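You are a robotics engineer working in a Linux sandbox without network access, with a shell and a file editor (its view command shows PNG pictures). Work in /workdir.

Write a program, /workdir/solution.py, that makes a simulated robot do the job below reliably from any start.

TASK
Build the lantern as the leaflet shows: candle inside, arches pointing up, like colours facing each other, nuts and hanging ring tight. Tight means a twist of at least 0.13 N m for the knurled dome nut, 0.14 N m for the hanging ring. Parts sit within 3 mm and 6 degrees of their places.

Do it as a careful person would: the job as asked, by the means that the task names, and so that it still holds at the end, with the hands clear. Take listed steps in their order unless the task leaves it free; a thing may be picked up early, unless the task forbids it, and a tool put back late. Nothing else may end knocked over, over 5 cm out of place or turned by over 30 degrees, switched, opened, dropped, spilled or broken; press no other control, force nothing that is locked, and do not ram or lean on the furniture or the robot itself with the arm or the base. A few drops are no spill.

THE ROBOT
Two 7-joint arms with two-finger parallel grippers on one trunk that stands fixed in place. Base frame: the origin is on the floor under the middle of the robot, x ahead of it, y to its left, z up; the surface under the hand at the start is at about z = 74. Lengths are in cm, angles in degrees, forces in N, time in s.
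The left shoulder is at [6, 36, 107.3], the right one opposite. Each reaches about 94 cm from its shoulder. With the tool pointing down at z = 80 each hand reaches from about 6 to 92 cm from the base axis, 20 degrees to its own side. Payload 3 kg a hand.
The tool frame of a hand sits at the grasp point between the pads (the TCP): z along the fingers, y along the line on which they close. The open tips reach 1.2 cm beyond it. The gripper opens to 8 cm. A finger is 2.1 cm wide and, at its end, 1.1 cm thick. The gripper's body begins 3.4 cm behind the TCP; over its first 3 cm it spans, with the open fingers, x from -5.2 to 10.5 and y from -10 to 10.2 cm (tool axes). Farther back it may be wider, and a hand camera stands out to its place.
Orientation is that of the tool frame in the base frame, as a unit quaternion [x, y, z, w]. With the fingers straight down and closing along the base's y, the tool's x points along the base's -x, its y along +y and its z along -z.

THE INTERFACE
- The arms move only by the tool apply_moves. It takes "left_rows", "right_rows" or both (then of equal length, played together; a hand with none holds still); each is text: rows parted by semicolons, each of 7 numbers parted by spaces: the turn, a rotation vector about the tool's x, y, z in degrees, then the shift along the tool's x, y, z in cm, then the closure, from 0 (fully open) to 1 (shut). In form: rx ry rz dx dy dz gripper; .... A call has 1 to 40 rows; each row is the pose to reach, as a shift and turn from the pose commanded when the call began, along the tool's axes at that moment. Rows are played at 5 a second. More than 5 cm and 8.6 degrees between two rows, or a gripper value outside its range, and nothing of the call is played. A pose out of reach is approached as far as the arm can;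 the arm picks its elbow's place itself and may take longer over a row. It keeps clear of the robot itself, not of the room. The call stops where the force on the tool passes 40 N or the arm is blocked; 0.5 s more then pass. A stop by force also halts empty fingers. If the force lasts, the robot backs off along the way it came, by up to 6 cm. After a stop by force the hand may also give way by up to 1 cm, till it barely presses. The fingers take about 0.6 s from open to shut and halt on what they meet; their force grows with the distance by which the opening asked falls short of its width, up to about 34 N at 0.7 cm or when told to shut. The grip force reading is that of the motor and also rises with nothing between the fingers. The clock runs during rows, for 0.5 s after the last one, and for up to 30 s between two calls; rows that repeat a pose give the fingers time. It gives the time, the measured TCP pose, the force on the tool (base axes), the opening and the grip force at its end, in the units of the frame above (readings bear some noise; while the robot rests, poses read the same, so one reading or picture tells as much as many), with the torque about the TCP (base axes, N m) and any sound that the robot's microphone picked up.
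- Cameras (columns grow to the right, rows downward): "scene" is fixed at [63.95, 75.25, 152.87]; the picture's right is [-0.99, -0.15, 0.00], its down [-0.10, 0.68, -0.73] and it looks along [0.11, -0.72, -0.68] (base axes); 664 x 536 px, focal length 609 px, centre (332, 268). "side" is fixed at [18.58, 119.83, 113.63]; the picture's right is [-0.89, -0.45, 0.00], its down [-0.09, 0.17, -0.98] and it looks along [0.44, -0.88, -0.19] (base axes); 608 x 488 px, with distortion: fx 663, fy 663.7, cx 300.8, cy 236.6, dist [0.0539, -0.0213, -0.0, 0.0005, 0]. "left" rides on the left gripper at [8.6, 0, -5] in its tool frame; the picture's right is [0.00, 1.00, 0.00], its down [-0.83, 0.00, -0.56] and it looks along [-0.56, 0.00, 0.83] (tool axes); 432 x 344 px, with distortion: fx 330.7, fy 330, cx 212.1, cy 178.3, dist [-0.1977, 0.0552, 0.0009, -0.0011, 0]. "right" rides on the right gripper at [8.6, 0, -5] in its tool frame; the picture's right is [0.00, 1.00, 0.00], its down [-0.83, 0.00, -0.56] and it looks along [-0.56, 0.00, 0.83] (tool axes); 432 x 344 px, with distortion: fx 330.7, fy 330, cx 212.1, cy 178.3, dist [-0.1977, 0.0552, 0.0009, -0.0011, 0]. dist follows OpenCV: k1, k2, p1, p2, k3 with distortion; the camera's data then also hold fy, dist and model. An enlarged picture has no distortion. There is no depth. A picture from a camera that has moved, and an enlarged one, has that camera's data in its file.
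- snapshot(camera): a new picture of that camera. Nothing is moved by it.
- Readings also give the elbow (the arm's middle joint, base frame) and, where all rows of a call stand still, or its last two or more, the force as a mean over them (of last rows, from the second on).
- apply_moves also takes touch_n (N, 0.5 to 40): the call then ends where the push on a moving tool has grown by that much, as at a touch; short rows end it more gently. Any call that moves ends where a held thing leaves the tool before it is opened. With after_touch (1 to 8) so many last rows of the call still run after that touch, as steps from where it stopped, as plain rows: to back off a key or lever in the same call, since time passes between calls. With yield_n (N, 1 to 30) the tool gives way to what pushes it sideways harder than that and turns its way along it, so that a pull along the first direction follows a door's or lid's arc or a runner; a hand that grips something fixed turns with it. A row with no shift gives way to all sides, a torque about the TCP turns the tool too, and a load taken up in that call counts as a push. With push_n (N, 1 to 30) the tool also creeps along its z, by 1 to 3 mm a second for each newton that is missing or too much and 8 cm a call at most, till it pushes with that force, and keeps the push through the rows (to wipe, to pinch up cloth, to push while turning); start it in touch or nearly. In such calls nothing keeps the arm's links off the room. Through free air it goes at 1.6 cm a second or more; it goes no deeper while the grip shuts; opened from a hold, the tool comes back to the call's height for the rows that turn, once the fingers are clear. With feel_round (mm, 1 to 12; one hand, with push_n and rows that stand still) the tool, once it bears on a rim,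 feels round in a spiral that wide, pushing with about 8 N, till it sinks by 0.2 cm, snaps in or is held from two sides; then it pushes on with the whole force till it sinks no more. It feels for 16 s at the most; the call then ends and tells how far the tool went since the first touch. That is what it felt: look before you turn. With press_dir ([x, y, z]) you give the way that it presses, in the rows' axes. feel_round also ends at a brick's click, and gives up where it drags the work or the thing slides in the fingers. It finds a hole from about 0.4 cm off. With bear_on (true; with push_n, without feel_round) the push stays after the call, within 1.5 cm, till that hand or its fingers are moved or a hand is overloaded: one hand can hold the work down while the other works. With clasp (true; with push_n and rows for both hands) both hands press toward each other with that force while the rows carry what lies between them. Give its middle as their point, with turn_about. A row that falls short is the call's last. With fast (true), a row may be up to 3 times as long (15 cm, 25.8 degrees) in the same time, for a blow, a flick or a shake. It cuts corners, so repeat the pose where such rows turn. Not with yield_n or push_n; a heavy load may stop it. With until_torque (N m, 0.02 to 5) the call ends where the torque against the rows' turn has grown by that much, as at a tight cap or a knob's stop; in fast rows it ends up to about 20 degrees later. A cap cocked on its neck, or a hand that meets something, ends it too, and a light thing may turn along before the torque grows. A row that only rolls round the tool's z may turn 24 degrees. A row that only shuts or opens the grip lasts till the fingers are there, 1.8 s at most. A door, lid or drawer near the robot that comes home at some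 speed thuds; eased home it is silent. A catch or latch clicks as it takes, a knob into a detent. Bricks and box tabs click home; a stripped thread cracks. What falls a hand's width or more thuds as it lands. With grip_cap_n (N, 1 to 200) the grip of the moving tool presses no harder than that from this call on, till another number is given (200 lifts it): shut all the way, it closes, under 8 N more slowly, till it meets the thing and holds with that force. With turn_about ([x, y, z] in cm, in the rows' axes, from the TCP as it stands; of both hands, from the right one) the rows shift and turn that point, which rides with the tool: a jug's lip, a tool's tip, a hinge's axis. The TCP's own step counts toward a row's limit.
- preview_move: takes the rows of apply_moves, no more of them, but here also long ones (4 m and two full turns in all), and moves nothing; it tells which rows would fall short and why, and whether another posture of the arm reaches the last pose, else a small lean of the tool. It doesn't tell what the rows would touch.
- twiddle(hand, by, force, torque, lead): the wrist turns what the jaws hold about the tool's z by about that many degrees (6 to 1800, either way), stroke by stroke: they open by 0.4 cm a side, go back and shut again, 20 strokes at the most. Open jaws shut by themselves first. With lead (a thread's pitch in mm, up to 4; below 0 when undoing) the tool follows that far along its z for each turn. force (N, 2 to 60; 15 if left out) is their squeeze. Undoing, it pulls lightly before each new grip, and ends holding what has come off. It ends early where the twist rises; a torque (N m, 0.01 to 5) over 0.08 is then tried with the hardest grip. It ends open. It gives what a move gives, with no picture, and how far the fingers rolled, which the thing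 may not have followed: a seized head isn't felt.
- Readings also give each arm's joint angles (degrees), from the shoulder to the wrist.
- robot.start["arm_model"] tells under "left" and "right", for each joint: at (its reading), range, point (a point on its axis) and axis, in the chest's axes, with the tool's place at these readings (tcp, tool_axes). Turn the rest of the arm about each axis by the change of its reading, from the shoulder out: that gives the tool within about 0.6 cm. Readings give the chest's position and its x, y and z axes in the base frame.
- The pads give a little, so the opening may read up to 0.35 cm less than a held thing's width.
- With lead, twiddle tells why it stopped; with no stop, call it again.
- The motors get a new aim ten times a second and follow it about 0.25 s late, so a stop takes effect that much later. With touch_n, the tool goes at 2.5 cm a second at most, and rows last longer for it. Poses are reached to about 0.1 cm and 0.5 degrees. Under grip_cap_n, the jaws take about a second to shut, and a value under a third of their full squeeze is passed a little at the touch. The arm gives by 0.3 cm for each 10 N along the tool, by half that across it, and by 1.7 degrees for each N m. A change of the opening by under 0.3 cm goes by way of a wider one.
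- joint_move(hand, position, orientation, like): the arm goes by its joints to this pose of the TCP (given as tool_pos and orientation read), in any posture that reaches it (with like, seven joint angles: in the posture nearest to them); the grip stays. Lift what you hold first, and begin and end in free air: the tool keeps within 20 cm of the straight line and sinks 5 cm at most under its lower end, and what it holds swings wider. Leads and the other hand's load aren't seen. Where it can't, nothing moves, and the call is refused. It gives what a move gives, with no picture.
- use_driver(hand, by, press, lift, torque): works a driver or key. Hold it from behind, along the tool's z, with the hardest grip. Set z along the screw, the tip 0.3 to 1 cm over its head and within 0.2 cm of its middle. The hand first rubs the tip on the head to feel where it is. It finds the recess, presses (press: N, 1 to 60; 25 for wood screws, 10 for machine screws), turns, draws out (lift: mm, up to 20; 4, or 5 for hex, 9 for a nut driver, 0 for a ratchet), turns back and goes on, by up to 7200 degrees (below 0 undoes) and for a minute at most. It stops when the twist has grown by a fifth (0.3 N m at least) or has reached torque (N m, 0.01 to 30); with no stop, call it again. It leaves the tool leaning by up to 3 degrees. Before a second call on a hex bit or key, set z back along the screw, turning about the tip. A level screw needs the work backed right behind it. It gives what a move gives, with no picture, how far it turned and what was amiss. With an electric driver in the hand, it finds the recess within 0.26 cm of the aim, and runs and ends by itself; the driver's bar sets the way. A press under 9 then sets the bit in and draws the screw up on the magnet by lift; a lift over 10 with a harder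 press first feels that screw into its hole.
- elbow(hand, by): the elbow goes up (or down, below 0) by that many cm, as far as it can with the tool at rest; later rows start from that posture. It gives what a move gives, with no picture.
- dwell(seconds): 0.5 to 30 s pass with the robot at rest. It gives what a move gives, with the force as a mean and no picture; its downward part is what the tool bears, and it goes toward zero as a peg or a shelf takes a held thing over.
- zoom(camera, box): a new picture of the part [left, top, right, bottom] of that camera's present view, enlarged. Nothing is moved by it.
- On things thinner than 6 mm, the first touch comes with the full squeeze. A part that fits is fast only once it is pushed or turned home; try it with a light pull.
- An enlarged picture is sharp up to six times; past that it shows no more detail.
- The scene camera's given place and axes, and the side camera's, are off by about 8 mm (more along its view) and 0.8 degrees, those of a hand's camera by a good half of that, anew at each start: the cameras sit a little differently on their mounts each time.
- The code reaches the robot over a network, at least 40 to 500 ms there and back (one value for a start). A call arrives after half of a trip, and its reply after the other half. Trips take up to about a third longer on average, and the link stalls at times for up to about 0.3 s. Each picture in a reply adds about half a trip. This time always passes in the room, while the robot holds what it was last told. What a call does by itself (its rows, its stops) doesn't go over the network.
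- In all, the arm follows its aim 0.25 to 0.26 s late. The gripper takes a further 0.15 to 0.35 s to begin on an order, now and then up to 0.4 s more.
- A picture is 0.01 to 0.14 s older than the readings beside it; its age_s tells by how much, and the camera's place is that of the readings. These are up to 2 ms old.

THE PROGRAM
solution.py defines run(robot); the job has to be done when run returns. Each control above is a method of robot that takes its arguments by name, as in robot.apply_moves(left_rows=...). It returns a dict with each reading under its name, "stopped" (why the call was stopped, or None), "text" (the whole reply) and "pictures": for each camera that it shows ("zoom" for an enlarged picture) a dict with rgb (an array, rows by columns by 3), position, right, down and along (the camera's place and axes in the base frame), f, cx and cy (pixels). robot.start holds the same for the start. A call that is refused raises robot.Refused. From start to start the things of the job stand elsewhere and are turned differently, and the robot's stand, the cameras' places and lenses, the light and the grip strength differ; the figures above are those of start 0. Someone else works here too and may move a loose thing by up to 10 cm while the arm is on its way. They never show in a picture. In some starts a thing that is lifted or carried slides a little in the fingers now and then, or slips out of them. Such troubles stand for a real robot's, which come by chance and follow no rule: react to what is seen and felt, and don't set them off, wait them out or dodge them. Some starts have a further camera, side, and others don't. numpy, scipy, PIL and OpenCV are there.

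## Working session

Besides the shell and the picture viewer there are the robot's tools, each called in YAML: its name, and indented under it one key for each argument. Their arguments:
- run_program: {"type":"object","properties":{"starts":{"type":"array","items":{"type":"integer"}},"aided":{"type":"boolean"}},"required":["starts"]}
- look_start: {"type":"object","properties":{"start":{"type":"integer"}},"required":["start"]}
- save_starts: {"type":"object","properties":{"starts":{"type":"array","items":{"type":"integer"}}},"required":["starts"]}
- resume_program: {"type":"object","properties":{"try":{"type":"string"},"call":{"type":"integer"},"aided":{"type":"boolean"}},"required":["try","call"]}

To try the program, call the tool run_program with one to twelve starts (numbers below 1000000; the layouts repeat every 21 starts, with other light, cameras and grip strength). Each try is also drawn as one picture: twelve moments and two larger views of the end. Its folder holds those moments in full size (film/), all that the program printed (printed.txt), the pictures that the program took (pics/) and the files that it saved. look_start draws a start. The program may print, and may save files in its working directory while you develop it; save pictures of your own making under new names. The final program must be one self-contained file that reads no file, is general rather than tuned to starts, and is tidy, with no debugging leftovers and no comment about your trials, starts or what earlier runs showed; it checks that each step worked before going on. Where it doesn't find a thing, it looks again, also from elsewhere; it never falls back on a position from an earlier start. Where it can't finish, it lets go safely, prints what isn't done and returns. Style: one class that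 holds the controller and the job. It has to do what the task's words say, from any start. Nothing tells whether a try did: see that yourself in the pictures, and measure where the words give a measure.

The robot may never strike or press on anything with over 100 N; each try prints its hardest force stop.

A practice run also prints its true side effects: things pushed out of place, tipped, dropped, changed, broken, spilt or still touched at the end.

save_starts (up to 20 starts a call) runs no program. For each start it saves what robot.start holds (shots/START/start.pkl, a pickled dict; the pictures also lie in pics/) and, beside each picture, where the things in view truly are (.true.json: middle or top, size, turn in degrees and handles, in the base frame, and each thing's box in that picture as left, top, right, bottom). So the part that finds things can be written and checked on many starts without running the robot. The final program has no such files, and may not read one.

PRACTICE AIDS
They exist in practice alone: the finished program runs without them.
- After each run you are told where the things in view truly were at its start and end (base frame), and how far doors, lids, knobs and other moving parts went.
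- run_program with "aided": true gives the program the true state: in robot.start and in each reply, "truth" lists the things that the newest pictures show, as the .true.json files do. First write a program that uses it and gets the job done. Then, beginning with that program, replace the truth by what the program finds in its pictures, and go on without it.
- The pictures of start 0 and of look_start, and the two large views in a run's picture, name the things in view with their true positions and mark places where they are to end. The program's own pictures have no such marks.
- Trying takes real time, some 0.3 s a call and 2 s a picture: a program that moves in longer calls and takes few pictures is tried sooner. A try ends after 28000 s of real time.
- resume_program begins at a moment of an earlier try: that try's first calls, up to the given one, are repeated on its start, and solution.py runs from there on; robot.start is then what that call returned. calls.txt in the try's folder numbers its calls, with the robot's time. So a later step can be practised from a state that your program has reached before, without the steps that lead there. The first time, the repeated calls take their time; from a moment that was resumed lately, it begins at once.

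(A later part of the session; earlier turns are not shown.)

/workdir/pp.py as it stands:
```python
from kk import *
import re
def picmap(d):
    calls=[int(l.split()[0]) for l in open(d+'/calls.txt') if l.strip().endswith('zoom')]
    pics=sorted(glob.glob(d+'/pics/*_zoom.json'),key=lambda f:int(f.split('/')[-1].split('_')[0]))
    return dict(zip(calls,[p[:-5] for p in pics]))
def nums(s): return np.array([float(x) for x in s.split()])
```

```bash
cd /workdir && cat src/e_*.py; cat mock.py | head -250
```

```text
# ---------------------------------------------------------------- room and reach for the arms
# Blocks are the solids as they stand in the room: [x, y, yaw, half length, half width,
# rounding, top]. Hand and wrist are balls of [x, y, z, radius], the hand's in the tool's axes.

HAND = np.array([[0, -5.3, -8, 5.3], [0, 5.3, -8, 4.8], [0, 0, -8, 4.2], [0, -2.5, -7.6, 4.3],
                 [0, 2.5, -7.6, 4.3], [0, 8.4, -5.2, 1.9], [0, -8.4, -5.2, 1.9], [0, 0, -6, 2.7],
                 [0, 8.4, -9, 2.5], [-4, 0, -6, 1.9], [-4, 0, -8.5, 1.9], [9, 0, -7, 2.7],
                 [5.5, 0, -9.5, 1.8], [0, 0, -13, 5.5], [0, 0, -18, 5.2], [0, 0, -23, 5.5]])
FINGER = np.array([[0.5, 0.55, 0.65, 0.55], [-0.5, 0.55, 0.65, 0.55], [0, 0.6, -0.4, 1.0],
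                   [0, 1.3, -2.3, 1.3]])
FULL_STRETCH = 71.4  # of upper arm and forearm, with a little in hand
FLAT = ("pillar", "panel")
APPROACH = 2.5  # the last stretch to a fallen thing goes along the fingers


def blocks_of(thing, pose=None):
    pose = thing.pose if pose is None else pose
    if fallen(pose):
        points = to_room(hull(thing.kind), pose)
        return np.c_[points[:, :2], np.tile([0, 0, 0, 0.2], (len(points), 1)), points[:, 2]]
    rows = solids(thing)
    xy = pose[:2] + rows[:, :2] @ attitude(pose)[:2, :2].T
    return np.c_[xy, np.full(len(rows), pose[3]), rows[:, 2:5], pose[2] + rows[:, 6]]


def post(xy, radius, height):
    return np.array([[xy[0], xy[1], 0, 0, 0, radius, TABLE + height]])


def gaps(points, blocks):
    """How far each point lies beside each block, seen from above."""
    c, s = along(blocks[:, 2])
    x, y = points[:, :1] - blocks[:, 0], points[:, 1:2] - blocks[:, 1]
    return np.hypot(np.maximum(abs(c * x + s * y) - blocks[:, 3], 0),
                    np.maximum(abs(c * y - s * x) - blocks[:, 4], 0)) - blocks[:, 5]


def distances(points, blocks):
    beside, above = gaps(points, blocks), points[:, 2:3] - blocks[:, 6]
    return np.hypot(np.maximum(beside, 0), np.maximum(above, 0)).min(1, initial=99)


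def shoulder(hand):
    return np.array([6, 36 * SIDE[hand], 107.3])


def azimuth(hand, point):
    return heading(point[:2] - shoulder(hand)[:2])


def easy_yaw(hand, point):
    """The yaw at which the last joint is midway between its stops."""
    return azimuth(hand, point) - 45 * SIDE[hand]


def wrist(hand, pose):
    """Where the forearm ends, as seen from the shoulder."""
    up = attitude(pose)[:, 2]
    way = pose[:3] + 20.7 * up - shoulder(hand)
    across = way - (way @ up) * up
    return way - 8.8 * across / norm(across)


def roll_room(hand, pose):
    """How far the last joint is from the nearer of its stops."""
    return 164 - abs(pose[3] - easy_yaw(hand, pose))


def reachable(hand, pose):
    return norm(wrist(hand, pose)) < FULL_STRETCH and roll_room(hand, pose) > 22


def usable(hand, pose):
    """Whether the hand reaches a pose, and the carrying height above it."""
    return reachable(hand, pose) and reachable(hand, at_height(pose, TABLE + 25))


def tool_for(hand, pose, offset):
    """Where the tool must be for a thing held at `offset` to be at a pose."""
    matrix = frame(pose) @ inv(frame(offset))
    return pose_of(matrix, easy_yaw(hand, matrix[:3, 3]))


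def lowest_tip(pose, jaw):
    tips = np.array([[x, y, -1.2] for x in (-1.05, 1.05) for y in (-jaw / 2 - 1.1, jaw / 2 + 1.1)])
    return to_room(tips, pose)[:, 2].min()


def hand_balls(pose, jaw):
    fingers = FINGER + [0, jaw / 2, 0, 0]
    balls = np.vstack([fingers, fingers * [1, -1, 1, 1], HAND])
    balls[:, :3] = to_room(balls[:, :3] @ DOWN, pose)
    return balls


def room_between(balls, points, radii=0):
    return (norm(balls[:, None, :3] - points, axis=2) - balls[:, 3:] - radii).min()


def arm_balls(hand, pose, jaw):
    """Hand and forearm, with the elbow up. The wrist has a lobe along its bending axis."""
    way = wrist(hand, pose)
    bend = np.arccos(np.clip((way @ way + 39.3 ** 2 - 32.7 ** 2) / (2 * 39.3 * norm(way)), -1, 1))
    back, forearm = (np.append(-np.cos(rise) * along(heading(way)), np.sin(rise))
                     for rise in np.arcsin(-way[2] / norm(way)) + bend + np.array([0, 0.2]))
    inward = SIDE[hand] * np.cross(attitude(pose)[:, 2], forearm)
    arm = [[*(shoulder(hand) + way + a * back + b * inward / norm(inward)), radius]
           for a, b, radius in ((0, 0, 5.5), (0, 4, 5.8), (0, 8.3, 6.6), (6, 3, 5.3), (6, 7, 5.8),
                                (12, 5, 5.3), (18, 2, 5.3), (25, 0, 5.3))]
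    return np.vstack([hand_balls(pose, jaw), arm])


def clearance(hand, pose, jaw, blocks):
    """The room round the arm at a pose, and so also on its way straight down to it.
    The room beside the fingers counts double."""
    balls = arm_balls(hand, pose, jaw)
    room = distances(balls, blocks) - balls[:, 3]
    fingers = 2 * len(FINGER)
    return min(2 * room[:fingers].min(), room[fingers:].min(),
               (balls[fingers:, 2] - balls[fingers:, 3]).min() - TABLE)


def opening(kind):
    return {"ring": 4.8, "roof": 4.6, "cup": 5.8}.get(kind, KINDS[kind].width + 1.6)


def grasp_of(hand, tool, pose, jaw, room, cost):
    """A way to grip a thing at a pose. The cost grows with lean, lack of room, and stretch."""
    cost += (norm(tool[4:]) / 6 - min(room, 2.5) - roll_room(hand, tool) / 200
             + max(0, norm(wrist(hand, tool)) - 68) / 2)
    return SimpleNamespace(hand=hand, tool=tool, offset=relative(tool, pose), jaw=jaw, cost=cost)


def surroundings(blocks, pose, floor):
    """The blocks near a pose. The finger tips may touch those that are no higher than a floor."""
    blocks = blocks[gaps(pose[None], blocks)[0] < 40]
    return blocks - np.outer(blocks[:, 6] < floor + 0.3, [0, 0, 0, 0, 0, 0, 0.6])


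def grip_heights(kind):
    """A deep grip holds best; a tall thing can also be taken nearer its top."""
    return [KINDS[kind].grip + higher for higher in (0, 0.8)[:1 + (kind in FLAT)]]


def grasps(kind, pose, hands, blocks, leans):
    """The free ways to grip a standing thing, the best first.
    An upright hand takes the ring flat; a leaning one takes it as it can."""
    blocks, options = surroundings(blocks, pose, pose[2]), []
    for hand, lean, grip in product(hands, leans, grip_heights(kind)):
        pitch = {"pillar": 90, "panel": 180, "roof": 45, "ring": 10 if lean else 180}.get(kind, 15)
        middle, (c, s) = easy_yaw(hand, pose), along(lean)
        for turn, sign in product(range(0, 360, pitch), (1, -1) if lean else (1,)):
            yaw = middle + wrap(pose[3] + turn - middle)
            askew = abs(wrap(turn, 180)) * (kind == "ring")
            height = max(grip - 0.3 * (askew > 25), 0.22 + 1.2 * c + 1.05 * s)
            tool = make_pose(pose, pose[2] + height, yaw, sign * lean * along(yaw))
            room = clearance(hand, tool, opening(kind), blocks) if usable(hand, tool) else 0
            if room > 0.8:
                cost = min(askew, 115 - askew) / 20 + 2 * (grip - KINDS[kind].grip)
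                options.append(grasp_of(hand, tool, pose, opening(kind), room, cost))
    return sorted(options, key=lambda grasp: grasp.cost)


def pinches(kind, pose):
    """Where a fallen thing can be gripped, in its own axes: point, closing direction, width."""
    x, y, z = np.eye(3)
    if kind == "panel":
        return ([(height * z, x, 7.3) for height in (1.2, 2.5, 4.5, 6.0, 7.5, 9.0)]
                + [(height * z, y, 0.3) for height in (0.7, 9.7)]
                + [(side * x + height * z, y, 0.3) for side in (-2.95, 2.95) for height in (2.5, 5)])
    if kind == "pillar":
        return [(height * z, way, 1.8) for height in (3.0, 5.25, 9.8) for way in (x, y)]
    height, width = {"nut": (1.25, 1.8), "candle": (1.4, 2.7), "cup": (1.0, 4.2), "ring": (0.45, 2.2)}[kind]
    height, up = 0.7 if on_dome(kind, pose) else height, attitude(pose)[2]
    ways = [np.append(along(heading(up) + turn), 0) for turn in range(0, 180, 30)]
    return ([(height * z, way, width) for way in ways if abs(way @ up) < 0.2]
            + [(0.95 * z, z, 1.9)] * (kind == "nut"))


def approach_room(hand, tool, jaw, body, blocks):
    """The room round a hand that comes at a fallen thing, whose surface is `body`."""
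    if not usable(hand, tool) or room_between(hand_balls(tool, jaw)[2 * len(FINGER):], body) < 0.5:
        return 0
    return min(clearance(hand, backed(tool, out), jaw, blocks) for out in (0, APPROACH))


def fallen_grasps(thing, hands, blocks):
    """The free ways to grip a thing that lies or leans, the best first."""
    body = to_room(hull(thing.kind), thing.pose)
    floor, propped = floor_under(body), thing.kind in FLAT and body[:, 2].max() > TABLE + 2.8
    blocks, options = surroundings(blocks, thing.pose, floor), []
    ends = [np.zeros(6)] + [make_pose((0, 0), PILLAR, 0, (180, 0))] * (thing.kind == "pillar")
    for pose in [compose(thing.pose, end) for end in ends] if thing.kind != "roof" else []:
        for (point, way, width), sign, turn, hand in product(
                pinches(thing.kind, pose), (1, -1), range(0, 360, 15), hands):
            own, jaw = np.eye(4), min(8, width + 1.6)
            first = np.eye(3)[0 if way[2] else 2]
            back = along(turn) @ [first, np.cross(way, first)]
            if attitude(pose)[2] @ back < 0.6:
                continue
            own[:3] = np.c_[np.cross(sign * way, back), sign * way, back, point]
            tool = tool_for(hand, pose, pose_of(inv(own), 0))
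            for out in (0, 0.4, 0.8)[:1 + 2 * (propped and width > 1)]:  # with the very tips, if need be
                tips = backed(tool, out)
                tips[2] += max(0, floor + 0.05 - lowest_tip(tips, jaw))
                aside, _, depth = abs(to_own(to_room(point, pose), tips))
                room = approach_room(hand, tips, jaw, body, blocks) if aside < 0.8 and depth < 1.22 else 0
                if room > 0.4:
                    options.append(grasp_of(hand, tips, pose, jaw, room, 2 * (width < 1) + 2 * out))
                    break
    return sorted(options, key=lambda grasp: grasp.cost)


def floor_under(body):
    return body[:, 2].min() if body[:, 2].min() > TABLE + 0.2 else TABLE


def rough_holds(thing, hands, blocks):
    """Ways to take a fallen thing along anyhow, the best first: with the shut fingers pressed on
    a flat one, or with the fingers round another from any side."""
    body, flat = to_room(hull(thing.kind), thing.pose), thing.kind in FLAT
    floor = floor_under(body)
    blocks, options = surroundings(blocks, thing.pose, floor), []
    middle = middle_of(thing, thing.pose)
    points = to_room(np.array([[x, 0, z] for z in (1.5, 5.2, 8.9)
                               for x in (0, 2.3, -2.3)[:1 + 2 * (thing.kind == "panel")]]), thing.pose)
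    for point, hand, turn, lean in product(points if flat else [middle], hands,
                                           range(-135, 136, 15), (0, 14, -14, 28, -28, 42, -42)):
        yaw = easy_yaw(hand, point) + turn
        tool = make_pose(point, point[2], yaw, lean * along(yaw))
        if flat:
            jaw = 0
            tool[:3] += [0, 0, KINDS[thing.kind].width / 2] + attitude(tool) @ [0.9 * np.sign(lean), 0, 1.2]
        else:
            across = to_own(body, tool)[:, 1]
            jaw = min(8, np.ptp(across) + 1.3)
            tool[:3] += attitude(tool)[:, 1] * (across.min() + across.max()) / 2
            tool[2] += max(0, floor + 0.05 - lowest_tip(tool, jaw))
        room = approach_room(hand, tool, jaw, body, blocks)
        if room > 0.4:
            options.append(grasp_of(hand, tool, thing.pose, jaw, room, norm(point - middle) / 4))
    return sorted(options, key=lambda grasp: grasp.cost)


def meeting(giver, kind, offset, jaw):
    """The poses of both hands at which the other one takes a held thing by its top, or None."""
    taker, side, options = OTHER[giver], SIDE[giver], []
    for lean, yaw, grip in product((90, 60, 30), (-90, 0, 90), grip_heights(kind)):
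        given = make_pose((61, 10 * side), TABLE + 30, yaw * side, (0, -lean * side))
        pose = compose(given, offset)
        aslant = max(0, -side * pose[5]) + abs(pose[4])
        for turn in range(0, 360, KINDS[kind].period or 15) if aslant < 35 else []:
            held = make_pose((0, 0), -grip, turn)
            taken = tool_for(taker, pose, held)
            others = hand_balls(taken, opening(kind) + 1)
            room = room_between(hand_balls(given, jaw), others[:, :3], others[:, 3])
            if room > 0.2 and reachable(taker, taken):
                cost = norm(taken[4:]) + lean / 2 + aslant - 20 * min(room, 2) + 10 * grip
                options.append((cost - roll_room(taker, taken) / 10, given, held))
    return min(options, key=lambda option: option[0])[1:] if options else None


def rights(kind, grasp):
    """Whether a fallen thing in this grip can be set upright. A nut is too small to be passed on:
    the hand has to lean with it, which it can do less far towards its camera."""
    if kind == "nut":
        return -46 < grasp.offset[4] < 64 and abs(grasp.offset[5]) < 10
    return bool(meeting(grasp.hand, kind, grasp.offset, grasp.jaw))
"""Logic test: kinematic robot, perception replaced by the truth. mock.py START [p_drop] [seed]"""
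import warnings; warnings.simplefilter('ignore')
import sys,os,json,glob,pickle,time,traceback
exec(''.join(open(f).read() for f in sorted(glob.glob('/workdir/src/*.py'))))
np.set_printoptions(precision=2,suppress=True,linewidth=170)
N=int(sys.argv[1]); P=float(sys.argv[2]) if len(sys.argv)>2 else 0; rng=np.random.default_rng([N,int(sys.argv[3]) if len(sys.argv)>3 else 0])
V=os.environ.get('V')
import re,copy
_f=sorted(f for f in glob.glob('/workdir/runs/*/state01.pkl') if int(re.search(r'start(\d+)',f)[1])%21==N and f>'/workdir/runs/024')
if not _f: sys.exit()
_s=pickle.load(open(_f[-1],'rb'))[1]; LEAF=_s['leaflet']
W=[thing_of(t.kind,at_height(t.pose,TABLE)) for t in [_s['base'],*_s['holder'].values(),*_s['loose']]]
for h in _s['holder'].values():
    for k,p in enumerate(h.parts): W.append(thing_of(p.kind,compose(h.pose,p.pose),red=None if p.kind=='pillar' else k%2==0))
def of(k): return [t for t in W if t.kind==k]
BASE=of('base')[0]
class Refused(Exception): pass
class Robot:
    Refused=Refused
    def __init__(s):
        st=pickle.load(open('/workdir/shots/%d/start.pkl'%N,'rb')); s.t=0; s.n=0; s.drops=0; s.force=False
        s.pose={h:make_pose(st[h+'_tool_pos'],st[h+'_tool_pos'][2]) for h in SIDE}; s.w={h:8. for h in SIDE}; s.held={h:None for h in SIDE}; s.off={}; s.start=s.reply()
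    def reply(s,stopped=None,text=''):
        o=dict(stopped=stopped,text=text,time_s=s.t)
        for h in SIDE:
            p=s.pose[h]; o[h+'_tool_pos']=list(p[:3]); o[h+'_orientation']=list(Rotation.from_matrix(attitude(p)@DOWN).as_quat()); o[h+'_width']=s.w[h]
            o[h+'_wrist_torque']=[0,0,.3*bool(s.held[h] and getattr(s.held[h],'turned',0)>1510)]; o[h+'_joint angles']=[0]*6+[SIDE[h]*(p[3]-azimuth(h,p))]
        return o
    def floor(s,t):
        r=relative(BASE.pose,t.pose); rod=min(norm(r[:2]-x) for x in RODS)
        if t.kind=='nut' and rod<.2: return TABLE+12.5 if getattr(t,'on',0) else TABLE+12.97
        if t.kind=='ring' and norm(r[:2])<.2: return TABLE+16.2 if getattr(t,'on',0) else TABLE+16.75
        if t.kind=='roof' and norm(r[:2])<.3: return TABLE+12.1
        if abs(r[:2]).max()<5.7 and t is not BASE: return TABLE+SEAT.get(t.kind,PLATE)
        return TABLE
    def low(s,t): return t.pose[2] if norm(t.pose[4:])<3 else to_room(hull(t.kind),t.pose)[:,2].min()
    def drop(s,t):
        lean=rng.choice([l for l in KINDS[t.kind].rests if l%180]); 
        for _ in range(999):
            xy=t.pose[:2]+rng.normal(0,4.5,2); p=np.r_[xy,TABLE,0,0,0]+resting(t,lean,rng.uniform(0,360))
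            if xy[0]>57 and gaps(to_room(hull(t.kind),p),np.vstack([LEAF]+[blocks_of(o) for o in W if o is not t])).min()>.1: break
        t.pose=p; s.drops+=1; s.last=(t.kind,p.copy(),gaps(middle_of(t,p)[None],blocks_of(BASE)[:1]).min()); print('   DROP',t.kind,p)
    def apply_moves(s,touch_n=None,until_torque=None,**kw):
        h='left' if 'left_rows' in kw else 'right'; rows=np.array([[float(x) for x in r.split()] for r in kw[h+'_rows'].split(';')])
        assert 1<=len(rows)<=40,len(rows); s.n+=1; s.t+=.9
        p0=s.pose[h]; A=attitude(p0)@DOWN; prev=np.zeros(7); text=''
        for r in rows:
            d=(Rotation.from_rotvec(prev[:3],degrees=True).inv()*Rotation.from_rotvec(r[:3],degrees=True)).as_rotvec(degrees=True)
            assert norm(r[3:6]-prev[3:6])<=5 and (norm(d)<=8.6 or (norm(d[:2])<.3 and norm(d)<=24)) and 0<=r[6]<=1,(d,r,prev); prev=r
        for r in rows:
            m=np.eye(4); m[:3,:3]=A@Rotation.from_rotvec(r[:3],degrees=True).as_matrix()@DOWN; m[:3,3]=p0[:3]+A@r[3:6]
            old=s.pose[h]; p=s.pose[h]=pose_of(m,old[3]); jaw=8*(1-r[6]); s.t+=max(.2,norm(p[:3]-old[:3])/2.5*bool(touch_n)); t=s.held[h]
            if norm(wrist(h,p))>72.2 or roll_room(h,p)<0: print('   REACH',h,p,norm(wrist(h,p)),roll_room(h,p))
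            if jaw>0 and t:
                s.held[h]=None; s.t+=.6
                if t is not BASE and t not in s.held.values() and not getattr(t,'on',0):
                    if norm(t.pose[4:])<25:
                        if t.kind in('nut','ring') and s.floor(t)>80: t.on=1; t.turned=0
                        t.pose=make_pose(t.pose,s.floor(t),t.pose[3])
                        if t.kind=='panel' and s.floor(t)==TABLE: s.drop(t)
                t=None
            if jaw==0 and s.w[h]>0 and not t and (h,'shut') not in s.off:
                c=[(abs(to_own(to_room(hull(o.kind) if o.kind!='roof' else np.array([[0,0,3.9]]),o.pose),p))/[1.3,s.w[h]/2+.1,1.6]).max(1).min() for o in W]; s.t+=.6
                if min(c)<1:
                    t=s.held[h]=W[int(np.argmin(c))]; s.off[h]=relative(p,t.pose); s.w[h]=KINDS[t.kind].width if norm(s.off[h][4:])<1 and t is not BASE else max(.3,s.w[h]-1.7 if s.w[h]<8 else 7.3)
                    if t.kind in('ring','roof'): s.w[h]=KINDS[t.kind].width
                    s.carry=t.kind=='roof' and any(getattr(o,'on',0) for o in W)
                    if s.carry: t=s.held[h]=BASE
                    s.slip=t.kind not in('base','roof') and not getattr(t,'on',0) and (rng.random()<P and s.drops<4 or s.force and not s.drops); s.path=0; s.when=rng.uniform(3,32)
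            if not t: s.w[h]=jaw
            if t is BASE:
                rod=min((to_room(np.r_[x,0],t.pose) for x in RODS),key=lambda q:norm(q[:2]-old[:2])); step=p[:2]-old[:2]
                yaw=t.pose[3]+wrap(heading(rod[:2]+step-t.pose[:2])-heading(rod[:2]-t.pose[:2])); new=make_pose(rod[:2]+step-norm(RODS[0])*along(heading(rod[:2]+step-t.pose[:2])),TABLE,yaw)
                if s.carry: new=t.pose+np.r_[step,0,0,0,0]
                for o in W:
                    if o is not t and abs(relative(t.pose,o.pose)[:2]).max()<5.7: o.pose=compose(new,relative(t.pose,o.pose))
                t.pose=new
            elif t and getattr(t,'on',0):
                t.turned+=old[3]-p[3]; full=1500; t.pose[3]+=p[3]-old[3]; t.pose[2]=s.floor(t)+.47*max(0,1-t.turned/full)
                if until_torque and t.turned>full+10: return s.reply('torque','torque grew')
            elif t:
                t.pose=compose(p,s.off[h]); gap=s.low(t)-s.floor(t)
                if gap<-.03 and p[2]<old[2]-.01 and touch_n: p[2]-=gap; t.pose[2]-=gap; return s.reply('touch')
                s.path+=norm(p[:3]-old[:3])
                if s.slip and 2<gap and s.path>s.when and s.held[OTHER[h]] is None: s.drop(t); s.held[h]=None; s.w[h]=0; return s.reply('left','left the tool')
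            if not t and jaw==0 and (touch_n or 'push_n' in kw):
                for o in W:
                    if o.kind in FLAT and fallen(o.pose):
                        B=to_room(np.array([[x,0,z] for z in np.arange(.5,10.2,.5) for x in (np.arange(-3,3.1,.5) if o.kind=='panel' else [0])]),o.pose); top=B[:,2].max()+KINDS[o.kind].width/2
                        if norm(B[:,:2]-old[:2],axis=1).min()<2 and lowest_tip(p,0)<top+.02:
                            if touch_n: p[2]+=top-lowest_tip(p,0); return s.reply('touch')
                            o.pose[:2]+=p[:2]-old[:2]
            if not t and touch_n and lowest_tip(p,s.w[h])<TABLE: p[2]+=TABLE-lowest_tip(p,s.w[h]); return s.reply('touch')
        return s.reply()
def near(thing,pose,r):
    c=[t for t in of(thing.kind) if norm(middle_of(thing_of(t.kind),t.pose)-middle_of(thing_of(t.kind),pose))<r]
    if not c: return pose,0.
    t=min(c,key=lambda t:norm(t.pose[:3]-pose[:3])); p=t.pose.copy()
    if not fallen(p): p[3]=pose[3]+(wrap(p[3]-pose[3],KINDS[t.kind].period) if KINDS[t.kind].period else 0)
    return p,.9
def search(views,thing,pose,radius,turn):
    p,seen=near(thing,pose,radius+.8); return (pose,0.) if fallen(p) else (p,seen)
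def refine(views,thing,guess,reach): return near(thing,guess,1)
def likely_poses(*a): return []
def project(v,p,m=None): return p
def sample(rgb,p):
    t=min(of('panel'),key=lambda t:norm(t.pose[:2]-p[0,3,:2])); return np.array([[[100+50*bool(t.red),120,1.]]])
L=LanternBuilder
def pic(self,point,size): R.t+=.6; R.n+=1; return SimpleNamespace(rgb=None)
L.picture=pic
def cal(self,v): self.mount[self.hand][0]=1; R.t+=15
L.calibrate=cal
def survey(self,views):
    self.leaflet=LEAF
    for k in dict.fromkeys(t.kind for t in self.lost):
        for t,w in zip([t for t in self.lost if t.kind==k],of(k)): self.found(t,w.pose.copy())
L.survey=survey
def recognise(self,views,thing,point):
    alike=[compose(w.pose,p.pose) for w in self.things() for p in w.parts if p.kind==thing.kind]+[o.pose for o in self.loose if o.kind==thing.kind]
    c=[t for t in of(thing.kind) if norm(t.pose[:2]-point[:2])<20 and all(norm(t.pose[:3]-a[:3])>1 for a in alike)]
    return (c[0].pose.copy(),.9) if c else (None,0)
L.recognise=recognise
def ins(self,doubt=1): R.t+=.6; R.n+=1
L.inspect_held=ins; L.show_held=ins
L.withstands_pull=lambda self,w: True; L.load=lambda self: 0
def wrapm(name):
    f=getattr(L,name)
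    def g(self,*a,**k):
        print('%5.0f'%R.t,name,self.hand,*[getattr(x,'kind','') for x in a],a[1].tool if name=='grip' else '',a[1].offset if name=='grip' else ''); return f(self,*a,**k)
    setattr(L,name,g)
if V:
    for m in 'grip hand_over set_aside relocate pull_base hunt confirm slide haul'.split(): wrapm(m)
if os.environ.get('FORK'):
    _ins=L.insist; STEP=[0]; ONLY=os.environ.get('ONLY')
    def insist(self,step,*a):
        global rng
        STEP[0]+=1
        for k in range(int(os.environ['FORK'])):
            if STEP[0]==1 or (ONLY and ONLY!='%d.%d'%(STEP[0],k)) or (os.environ.get('STEPS') and str(STEP[0]) not in os.environ['STEPS'].split(',')): continue
            sys.stdout.flush()
            if os.fork(): os.wait(); continue
            import io
            rng=np.random.default_rng([N,STEP[0],k]); R.force=True; t=R.t; c=time.time(); so=sys.stdout
            if not ONLY: sys.stdout=io.StringIO()
            try: ok=_ins(self,step,*a)
            except Exception: ok=False; print(traceback.format_exc()[-400:])
            txt='' if ONLY else sys.stdout.getvalue(); sys.stdout=so
            if R.drops: print('RES',N,'%d.%d'%(STEP[0],k),'ok' if ok else 'FAIL',*R.last[:2],'gap %.1f'%R.last[2],'drops',R.drops,'t %.0f cpu %.0f'%(R.t-t,time.time()-c),'REACH' if 'REACH' in txt else '','' if ok else txt.strip().split('\n')[-1],flush=True)
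            if not ok: pickle.dump(({k:v for k,v in self.__dict__.items() if k not in ('robot','now','troubles')},txt),open('v/f_%d_%d.%d.pkl'%(N,STEP[0],k),'wb'))
            os._exit(0)
        if ONLY and STEP[0]>=int(ONLY.split('.')[0]): sys.exit()
        return _ins(self,step,*a)
    L.insist=insist
R=Robot(); t0=time.time(); run(R)
print('start',N,'robot s %.0f'%R.t,'calls',R.n,'cpu %.0f'%(time.time()-t0),'in place',sum(abs(relative(BASE.pose,t.pose)[:2]).max()<5 for t in W)-1,'of',len(W)-3,BASE.pose[[0,1,3]])
```

```bash
cd /workdir && cat src/c_*.py src/f_*.py; cat ed.py; cat t44.py | head -40
```

```text
# ---------------------------------------------------------------- finding things in pictures
# A view holds a picture and its camera. A mount is the error of a hand camera's given place:
# a shift and a turn in its own axes, and a change of height.

def camera_of(view, mount=None):
    mount = view.mount if mount is None else mount
    eye = view.eye + view.axes @ mount[:3] + view.up * mount[6]
    return eye, view.axes @ cv2.Rodrigues(np.radians(mount[3:6]))[0]


def project(view, points, mount=None):
    eye, axes = camera_of(view, mount)
    local = (points - eye) @ axes
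    return local[..., :2] / np.maximum(local[..., 2:], 1.0) * view.f + view.centre


def in_picture(view, pixels):
    return ((pixels > 3) & (pixels < np.array(view.rgb.shape[1::-1]) - 4)).all(-1)


def sample(image, pixels):
    pixels = pixels.astype(np.float32)
    return cv2.remap(image, pixels[..., 0], pixels[..., 1], cv2.INTER_LINEAR,
                     borderMode=cv2.BORDER_REPLICATE)


def pixels_per_cm(view, point):
    return view.f / norm(point[:3] - view.eye)


def in_sight(view, points):
    """Which points the view's other things do not hide."""
    eye, free = camera_of(view)[0], np.ones(len(points), bool)
    for other in view.others:
        free &= unhidden(to_own(points, other.pose), to_own(eye, other.pose), solids(other))
    return free


def seen_outline(view, thing, pose):
    """The edges of a thing at a pose that neither it nor the view's other things hide."""
    edges = outline(thing, to_own(camera_of(view)[0], pose), view.whole)
    return edges[in_sight(view, to_room(edges[:, 0], pose))]


def tops_only(views):
    return [SimpleNamespace(**dict(vars(view), whole=False)) for view in views]


def grid(xs, ys, z):
    return np.stack(np.meshgrid(xs, ys, [z], indexing="ij"), -1).reshape(-1, 3)


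def edge_field(view, blur):
    """Per pixel the gradient's direction, doubled and at most 1 long, and a 1 for being there."""
    if blur not in view.fields:
        smooth = cv2.GaussianBlur(view.rgb, (0, 0), blur)
        gradient = cv2.Sobel(smooth, -1, 1, 0) + 1j * cv2.Sobel(smooth, -1, 0, 1)
        field = (gradient ** 2).sum(2) / ((abs(gradient) ** 2).sum(2) + (110 / (blur + 1)) ** 2)
        view.fields[blur] = np.dstack([field.real, field.imag, np.ones(field.shape)]).astype("f4")
    return view.fields[blur]


def scan(views, thing, places, poses, step, stride=1):
    """How well the pictures' edges suit a thing in each of the poses from each of the places."""
    middle = places.mean(0)
    total, count = np.zeros((2, len(poses), len(places)), "f4")
    for view in views:
        field = edge_field(view, max(0.5, round(1.2 * step * pixels_per_cm(view, middle)) / 2))
        eye, axes = camera_of(view)
        shifts = ((places - middle) @ axes).astype("f4").T[:, :, None]
        for k, pose in enumerate(poses + np.r_[middle, 0, 0, 0]):
            edges = outline(thing, to_own(eye, pose), view.whole)[::stride]
            points, tangents = placed(edges, pose).transpose(1, 0, 2)
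            way = np.diff(project(view, np.stack([points, points + 0.01 * tangents])), axis=0)[0] @ [1, 1j]
            across = -way / (way.conj() + 1e-12)
            x, y, z = shifts + ((points - eye) @ axes).astype("f4").T[:, None]
            scale, (cx, cy) = float(view.f) / np.maximum(z, 1), view.centre.astype("f4")
            values = cv2.remap(field, x * scale + cx, y * scale + cy, cv2.INTER_LINEAR)
            total[k] += values[..., 0] @ across.real + values[..., 1] @ across.imag
            count[k] += values[..., 2].sum(1)
    return total / np.maximum(count, 0.7 * len(points) * max(1, len(views) - 1))


def upright(yaws):
    return np.array([make_pose((0, 0), 0, yaw) for yaw in yaws])


def trace(view, edges, reach, mount=None):
    """Looks across each edge for the picture's own: where it is, its normal, whether found."""
    pixels = project(view, edges[:, 0], mount)
    way = project(view, edges[:, 0] + 0.01 * edges[:, 1], mount) - pixels
    way /= norm(way, axis=1, keepdims=True) + 1e-12
    normal = way[:, ::-1] * [-1, 1]
    steps = np.arange(-reach - 2, reach + 2.01, 0.5)
    across = pixels[:, None] + steps[:, None] * normal[:, None]
    profile = np.mean([sample(view.rgb, across + k * way[:, None]) for k in range(-2, 3)], 0)
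    slope = norm(gaussian_filter1d(profile, 1.4, axis=1, order=1), axis=2)
    peaks = (slope >= np.roll(slope, 1, 1)) & (slope >= np.roll(slope, -1, 1)) & (abs(steps) <= reach)
    weight = slope * peaks * np.exp(-0.5 * (steps / reach) ** 2)
    best = np.clip(weight.argmax(1), 1, len(steps) - 2)
    before, top, after = (slope[np.arange(len(best)), best + k] for k in (-1, 0, 1))
    shift = steps[best] + 0.25 * (before - after) / np.minimum(before - 2 * top + after, -1e-6)
    found = (weight.max(1) > 1.2) & in_picture(view, pixels)
    return pixels + shift[:, None] * normal, normal, found


def fit(views, thing, guess, spread, reach=0.25, landmarks=()):
    """Moves the outline onto the pictures' edges. `spread` is how far each value of the pose may
    be off. With landmarks, pairs of a view and known edges, the camera's mount is fitted too.
    Gives the pose, the share of the outline that was found, and the mount."""
    spread = np.r_[spread, np.array([0.3, 0.3, 1.0, 0.4, 0.4, 0.4, 0.15]) * bool(landmarks)]
    free = spread > 0
    prior = np.r_[guess, views[0].mount]
    state = prior.copy()
    pose, mount = state[:6], state[6:] if landmarks else None

    def misfit(values):
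        state[free] = prior[free] + values * spread[free]
        return np.concatenate([
            ((project(view, to_room(edges[:, 0], place), mount) - pixels) * normal).sum(1)[found]
            for (view, edges, place), (pixels, normal, found) in zip(outlines, traces)])

    def softened(values):
        errors = misfit(values) / softness
        return np.r_[softness * np.sign(errors) * np.sqrt(np.log1p(errors ** 2)), 2 * values]

    values = np.zeros(free.sum())
    for share in (1.0, 0.7, 0.45, 0.3, 0.2, 0.1):
        outlines = [(view, seen_outline(view, thing, pose), pose) for view in views]
        outlines = [entry for entry in outlines if len(entry[1])]
        if not outlines:
            return pose, 0.0, mount
        outlines += [(view, edges, np.zeros(6)) for view, edges in landmarks]
        scale = max(pixels_per_cm(view, middle_of(thing, pose)) for view in views)
        pixels = max(2.0, round(share * reach * scale), round(8 * share) * bool(landmarks))
        traces = [trace(view, placed(edges, place), pixels, mount) for view, edges, place in outlines]
        softness = max(pixels / 6, 0.35)
        values = least_squares(softened, values, ftol=1e-4, max_nfev=20).x
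        errors = misfit(values)
    shown = sum(in_picture(view, project(view, to_room(edges[:, 0], place))).sum()
                for view, edges, place in outlines)
    least = 0.4 * sum(len(outline(thing, to_own(view.eye, pose), view.whole)) for view in views)
    return pose, (abs(errors) < max(1.0, 0.03 * scale)).sum() / max(shown, least), mount


def search(views, thing, pose, radius, turn):
    """Looks for a thing round a pose. Gives the pose found and the share of its outline seen."""
    spread = [1, 1, 0.3 * (len(views) == 2), 10 * bool(turn), 0, 0]
    unmoved = fit(views, thing, pose, spread, 0.2)[:2]
    for step in (0.3, 0.08):
        steps = np.arange(-radius, radius + step, step)
        places = pose[:3] + grid(steps, steps, 0)
        pitch = min(turn, 45 * step / extent(thing))
        yaws = pose[3] + (np.arange(-turn, turn + pitch, pitch) if turn else np.zeros(1))
        scores = scan(views, thing, places, upright(yaws), step)
        yaw, place = np.unravel_index(scores.argmax(), scores.shape)
        pose = make_pose(places[place], pose[2], yaws[yaw])
        radius, turn = 0.4, min(turn, 1.5 * pitch)
    return max(unmoved, fit(views, thing, pose, spread, 0.2)[:2], key=lambda result: result[1])


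def refine(views, thing, guess, reach):
    """As `fit`, for a thing that may have fallen over."""
    turn = 10 * bool(KINDS[thing.kind].period)
    if fallen(guess):
        guess, seen, _ = fit(views, thing, guess, [1, 1, 0.5, turn, 10, 10], reach)
        if fallen(guess):
            return guess, seen
    return fit(views, thing, make_pose(guess, guess[2], guess[3]), [1, 1, 0.2, turn, 0, 0], reach)[:2]


def weigh(views, thing, guess, reach):
    """As `refine`, with a score that clutter earns less easily: edges must run the right way."""
    pose, seen = refine(views, thing, guess, reach)
    return pose, (seen + scan(views, thing, pose[None, :3], pose[None] * [0, 0, 0, 1, 1, 1], 0.06).item()) / 2


def likely_poses(views, thing, places, poses, step, count):
    """Poses, unlike each other, in which a thing at one of the places would suit the pictures."""
    patches = np.unique((places - places.min(0, initial=999)) // 22, axis=0, return_inverse=True)[1].ravel()
    options, ends, chosen = [], [], []
    for patch in set(patches):
        inside = places[patches == patch]
        for part in np.array_split(inside, 1 + len(inside) // 30000):  # as many as OpenCV takes
            scores = scan(views, thing, part, poses, step, 1 + 3 * (len(poses) > 200))
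            options += zip(scores.max(1), poses + np.c_[part[scores.argmax(1)], 0 * poses[:, 3:]])
    marks = np.array([[0, 0, 0], [0, 0, height_of(thing)], [extent(thing), 0, 0]])
    for _, pose in sorted(options, key=lambda option: -option[0]):
        own = to_room(marks[:2 + bool(KINDS[thing.kind].period)], pose)
        if all(norm(own - other) > 5 * step for other in ends):
            ends.append(own)
            chosen.append(pose)
        if len(chosen) == count:
            break
    return chosen



# ---------------------------------------------------------------- the controller and the job

CAMERA, SIGHT = np.array([8.6, 0, -5]), np.array([-0.5615, 0, 0.8275])  # in the tool's axes
CAMERA_AXES = np.c_[[0, 1, 0], np.cross(SIGHT, [0, 1, 0]), SIGHT]
PAD_EDGES = np.vstack([line([0.883, side * y0, z0], [0.883, side * y1, z1], count) @ DOWN
                       for side in (1, -1) for y0, z0, y1, z1, count in (
                           (4.928, 0.9, 4.937, -0.3, 14), (4.3, 1.05, 4.85, 1.05, 5),
                           (4.3, -0.455, 4.79, -0.455, 5))])  # of the open fingers
LEANS = (0, 7, 14, 21, 28, 34, 40, 46)
FITTER = {"pillar": ["right"], "panel": ["left"], "nut": ["right"]}  # else either hand
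SEAT = {"cup": PLATE, "candle": PLATE + 0.25, "roof": PLATE + PILLAR, "nut": 12.5, "ring": 16.2}
DEEPEST = 9.2  # the least height of the tool between the rods
SURE = 0.53  # the score at which the search for a lost thing ends
TIGHT = {"nut": 0.13, "ring": 0.14}  # N m


class LanternBuilder:
    """Any step that goes wrong raises RuntimeError; `insist` then finds what is lost and retries."""

    def __init__(self, robot):
        self.robot = robot
        self.troubles = (RuntimeError, ValueError, robot.Refused)
        self.now = dict(robot.start)
        self.aim = {hand: self.measured(hand) for hand in SIDE}
        self.jaw = {hand: 8.0 for hand in SIDE}
        self.mount = {hand: np.zeros(7) for hand in SIDE}
        self.eye = {}  # where each hand's camera is said to be, from the hand
        self.hand = "right"  # the hand at work
        self.held = None  # the thing in it; its pose is relative to the tool
        self.surveyor = None  # the hand that last measured the lantern
        self.leaflet = np.zeros((0, 7))
        self.base = thing_of("base")
        self.holder = {"pillar": thing_of("pillar board", parts=self.full_holder("pillar")),
                       "panel": thing_of("panel rack", parts=self.full_holder("panel"))}
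        self.loose = []  # the things that stand or lie about
        self.spoilt = []  # the grasps that have failed
        self.lost = [self.base, thing_of("roof"), *self.holder.values()]
        self.lost += [thing_of(kind) for kind in ("cup", "candle", *["nut"] * 4, "ring")]

    @staticmethod
    def full_holder(kind):
        if kind == "pillar":
            return [thing_of(kind, make_pose((x, 0), 1.4)) for x in PEGS]
        return [thing_of(kind, make_pose((0, y), 0.8)) for y in SLOTS]

    def lose(self, thing, how="is not where it was"):
        if thing is self.held:
            thing.pose, self.held = self.foot(), None
        if thing in self.loose:
            self.loose.remove(thing)
        self.lost.append(thing)
        raise RuntimeError("the %s %s" % (thing.kind, how))

    def doubt(self, thing, how):
        """Ends a step such that the thing is looked at anew, unless it is in its rack."""
        if thing in self.loose:
            self.lose(thing, how)
        raise RuntimeError("the %s %s" % (thing.kind, how))

    # ------------------------------------------------------------ moving

    def measured(self, hand=None):
        hand = hand or self.hand
        matrix = np.eye(4)
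        matrix[:3, 3] = self.now[hand + "_tool_pos"]
        matrix[:3, :3] = Rotation.from_quat(self.now[hand + "_orientation"]).as_matrix() @ DOWN
        roll = SIDE[hand] * self.now[hand + "_joint angles"][6]
        return pose_of(matrix, azimuth(hand, matrix[:3, 3]) + roll)

    def foot(self):
        return compose(self.measured(), self.held.pose)

    def gripping(self):
        return self.now[self.hand + "_width"] > 0.1

    def play(self, steps, **options):
        """Plays (pose, opening) steps. Tells whether the hand got through them unstopped."""
        hand, start = self.hand, self.aim[self.hand]
        axes = attitude(start) @ DOWN
        rows = [[*Rotation.from_matrix(axes.T @ attitude(pose) @ DOWN).as_rotvec(degrees=True),
                 *(axes.T @ (pose[:3] - start[:3])), 1 - jaw / 8] for pose, jaw in steps]
        text = "; ".join(" ".join("%.4f" % value for value in row) for row in rows)
        self.now.update(self.robot.apply_moves(**{hand + "_rows": text}, **options))
        through = not self.now["stopped"] and "out of reach" not in self.now["text"]
        self.jaw[hand] = steps[-1][1]
        self.aim[hand] = steps[-1][0].copy() if through and "push_n" not in options else self.measured()
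        if self.held and (not self.gripping() or "left the tool" in self.now["text"]):
            self.lose(self.held, "slipped out of the fingers")
        return through

    def move(self, *poses, jaw=None, step=4.5, rest=0, **options):
        jaw = self.jaw[self.hand] if jaw is None else jaw
        path = [self.aim[self.hand]]
        for end in poses:
            start = path[-1]
            turn = norm(end[3:] - start[3:]) * (1 + max(norm(start[4:]), norm(end[4:])) / 200)
            count = max(1, norm(end[:3] - start[:3]) / step, turn / 8.3)
            path += list(np.linspace(start, end, int(np.ceil(count)) + 1)[1:])
        steps = [(pose, jaw) for pose in path[1:] + path[-1:] * rest]
        size = 40 if np.ptp([pose[3] for pose in path]) < 170 else 20
        return all(self.play(steps[k:k + size], **options) for k in range(0, len(steps), size))

    def lower(self, z, step=0.5, touch=4):
        """Goes straight down to a height. Tells whether it got there without touching."""
        return self.move(at_height(self.aim[self.hand], z), step=step, touch_n=touch)

    def downward(self):
        """The way down, in the tool's axes."""
        return list((attitude(self.aim[self.hand]) @ DOWN).T @ [0, 0, -1])

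    def set_jaw(self, jaw, squeeze=200):
        self.play([(self.aim[self.hand], jaw)] * 2, grip_cap_n=squeeze)

    def load(self):
        """The weight that the resting hand bears."""
        self.play([(self.aim[self.hand], self.jaw[self.hand])] * 10)
        return -self.now[self.hand + "_mean force"][2]

    def safe_height(self, *poses):
        """A height of the tool at which hand and load pass over everything."""
        hang = 0
        for pose in poses:
            balls = arm_balls(self.hand, pose, 0)
            hang = max(hang, pose[2] - (balls[:, 2] - balls[:, 3]).min())
            if self.held:
                load = to_room(hull(self.held.kind), compose(pose, self.held.pose))
                hang = max(hang, pose[2] - load[:, 2].min() + 0.3)
        tops = [blocks_of(thing)[:, 6].max() for thing in (self.base, *self.loose)]
        return max(TABLE + ROD_TIP, *tops) + hang + 1.3

    def rise(self):
        start = self.aim[self.hand]
        if start[2] < self.safe_height(start) - 0.1:
            if not self.move(at_height(start, self.safe_height(start)), step=3):
                raise RuntimeError("the hand was stopped on its way up")

    def travel(self, pose, jaw=None, roughly=False):
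        """Goes up, across, and down to a pose in free air; if roughly, as near as the arm gets."""
        start = self.aim[self.hand]
        height = self.safe_height(*np.linspace(start, pose, 4))
        path = [at_height(end, height) for end in (start, pose) if end[2] < height - 0.1]
        through = self.move(*path, pose, jaw=jaw, step=3 if self.held else 4.5, rest=3)
        if not through and (self.now["stopped"] or not roughly):
            raise RuntimeError("the hand was stopped on its way")

    def use(self, hand):
        """Makes a hand the one at work, once the other is out of its way or it is itself unwound."""
        if hand != self.hand or self.swivel() > 50:
            self.park()
            self.hand = hand

    def park(self):
        """Takes the hand aside, and there brings the elbow back up if it has swung out."""
        hand = self.hand
        self.travel(make_pose((66, 50 * SIDE[hand]), 106), None if self.held else 8, roughly=True)
        if self.swivel() > 20:
            self.now.update(self.robot.joint_move(
                hand=hand, position=self.now[hand + "_tool_pos"], orientation=self.now[hand + "_orientation"],
                like=self.robot.start[hand + "_joint angles"]))
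            self.aim[hand] = self.measured()

    def swivel(self):
        return abs(self.now[self.hand + "_joint angles"][2])

    def settle(self, pose):
        """Takes out what the arm misses a pose by, as seen at the foot of what it holds."""
        foot = self.held.pose if self.held else np.zeros(6)
        for turn in range(5):
            actual = self.measured()
            miss = (compose(pose, foot) - compose(actual, foot))[:3]
            askew = norm(pose[3:] - actual[3:]) > 0.5 and turn < 2
            if norm(miss[:2]) < 0.03 and abs(miss[2]) < 0.08 and not askew:
                break
            self.aim[self.hand] = actual if askew else pose - np.r_[miss, 0, 0, 0]
            self.move(pose, rest=1)
        self.aim[self.hand] = pose.copy()

def sub(f,*pairs):
    import glob
    p=glob.glob('/workdir/src/%s_*.py'%f)[0] if len(f)==1 else '/workdir/'+f; s=open(p).read()
    for a,b in zip(pairs[::2],pairs[1::2]):
        assert s.count(a)==1,(f,s.count(a),a[:70]); s=s.replace(a,b)
    open(p,'w').write(s)
def between(f,a,b,new):
    import glob
    p=glob.glob('/workdir/src/%s_*.py'%f)[0] if len(f)==1 else '/workdir/'+f; s=open(p).read()
    i=s.index(a); j=s.index(b,i) if b else len(s); open(p,'w').write(s[:i]+new+s[j:])
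from pp import *
def locate(views,thing):
    pose=thing.pose
    point, floor = middle_of(thing, pose), floor_under(to_room(hull(thing.kind), pose))
    results = [refine(views, thing, pose, r) for r in (0.5,0.2)] if fallen(pose) or thing.kind in FLAT else []
    turn = 90 if thing.kind == "ring" else 10 * bool(KINDS[thing.kind].period)
    results.append(search(views, thing, make_pose(point, floor, pose[3]), 1.5, turn))
    span, tipped = np.arange(-2, 2.1, 0.25), np.array(list(filter(fallen, postures(thing))))
    results += [refine(views, thing, guess, 0.3) for guess in likely_poses(views, thing, grid(point[0] + span, point[1] + span, floor), tipped, 0.25, 4)]
    return results
def show(rs,views,thing): return ' | '.join('%.0f %.2f %.2f'%(norm(p[4:]),s,scan(views, thing, p[None, :3], p[None] * [0, 0, 0, 1, 1, 1], 0.06).item()) for p,s in rs)
if __name__=='__main__':
  for f in sorted(glob.glob('runs/034_start17/k*_ring.pkl')+glob.glob('runs/0[23]*/k*_locnut.pkl')):
    views,tr,m,b=kload(f)
    if m.pose[2]>80 or not fallen(m.thing.pose): continue
    print(f[5:],show(locate(views,m.thing),views,m.thing))
  d='runs/034_start11'; pm=picmap(d); b=sload(d+'/state16.pkl')
  for call,xy in ((864,(62.1,-8.2)),(891,(63.1,-15.96)),(784,(70.9,-22)),(713,(61,-22)),(668,(63,-16))):
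    cs=[c for c in sorted(pm) if c<=call][-2:]
    views=[load(pm[c],b.mount['right'],True) for c in cs]; thing=thing_of('nut',make_pose(xy,74))
    print(call,cs,show(locate(views,thing),views,thing))
```

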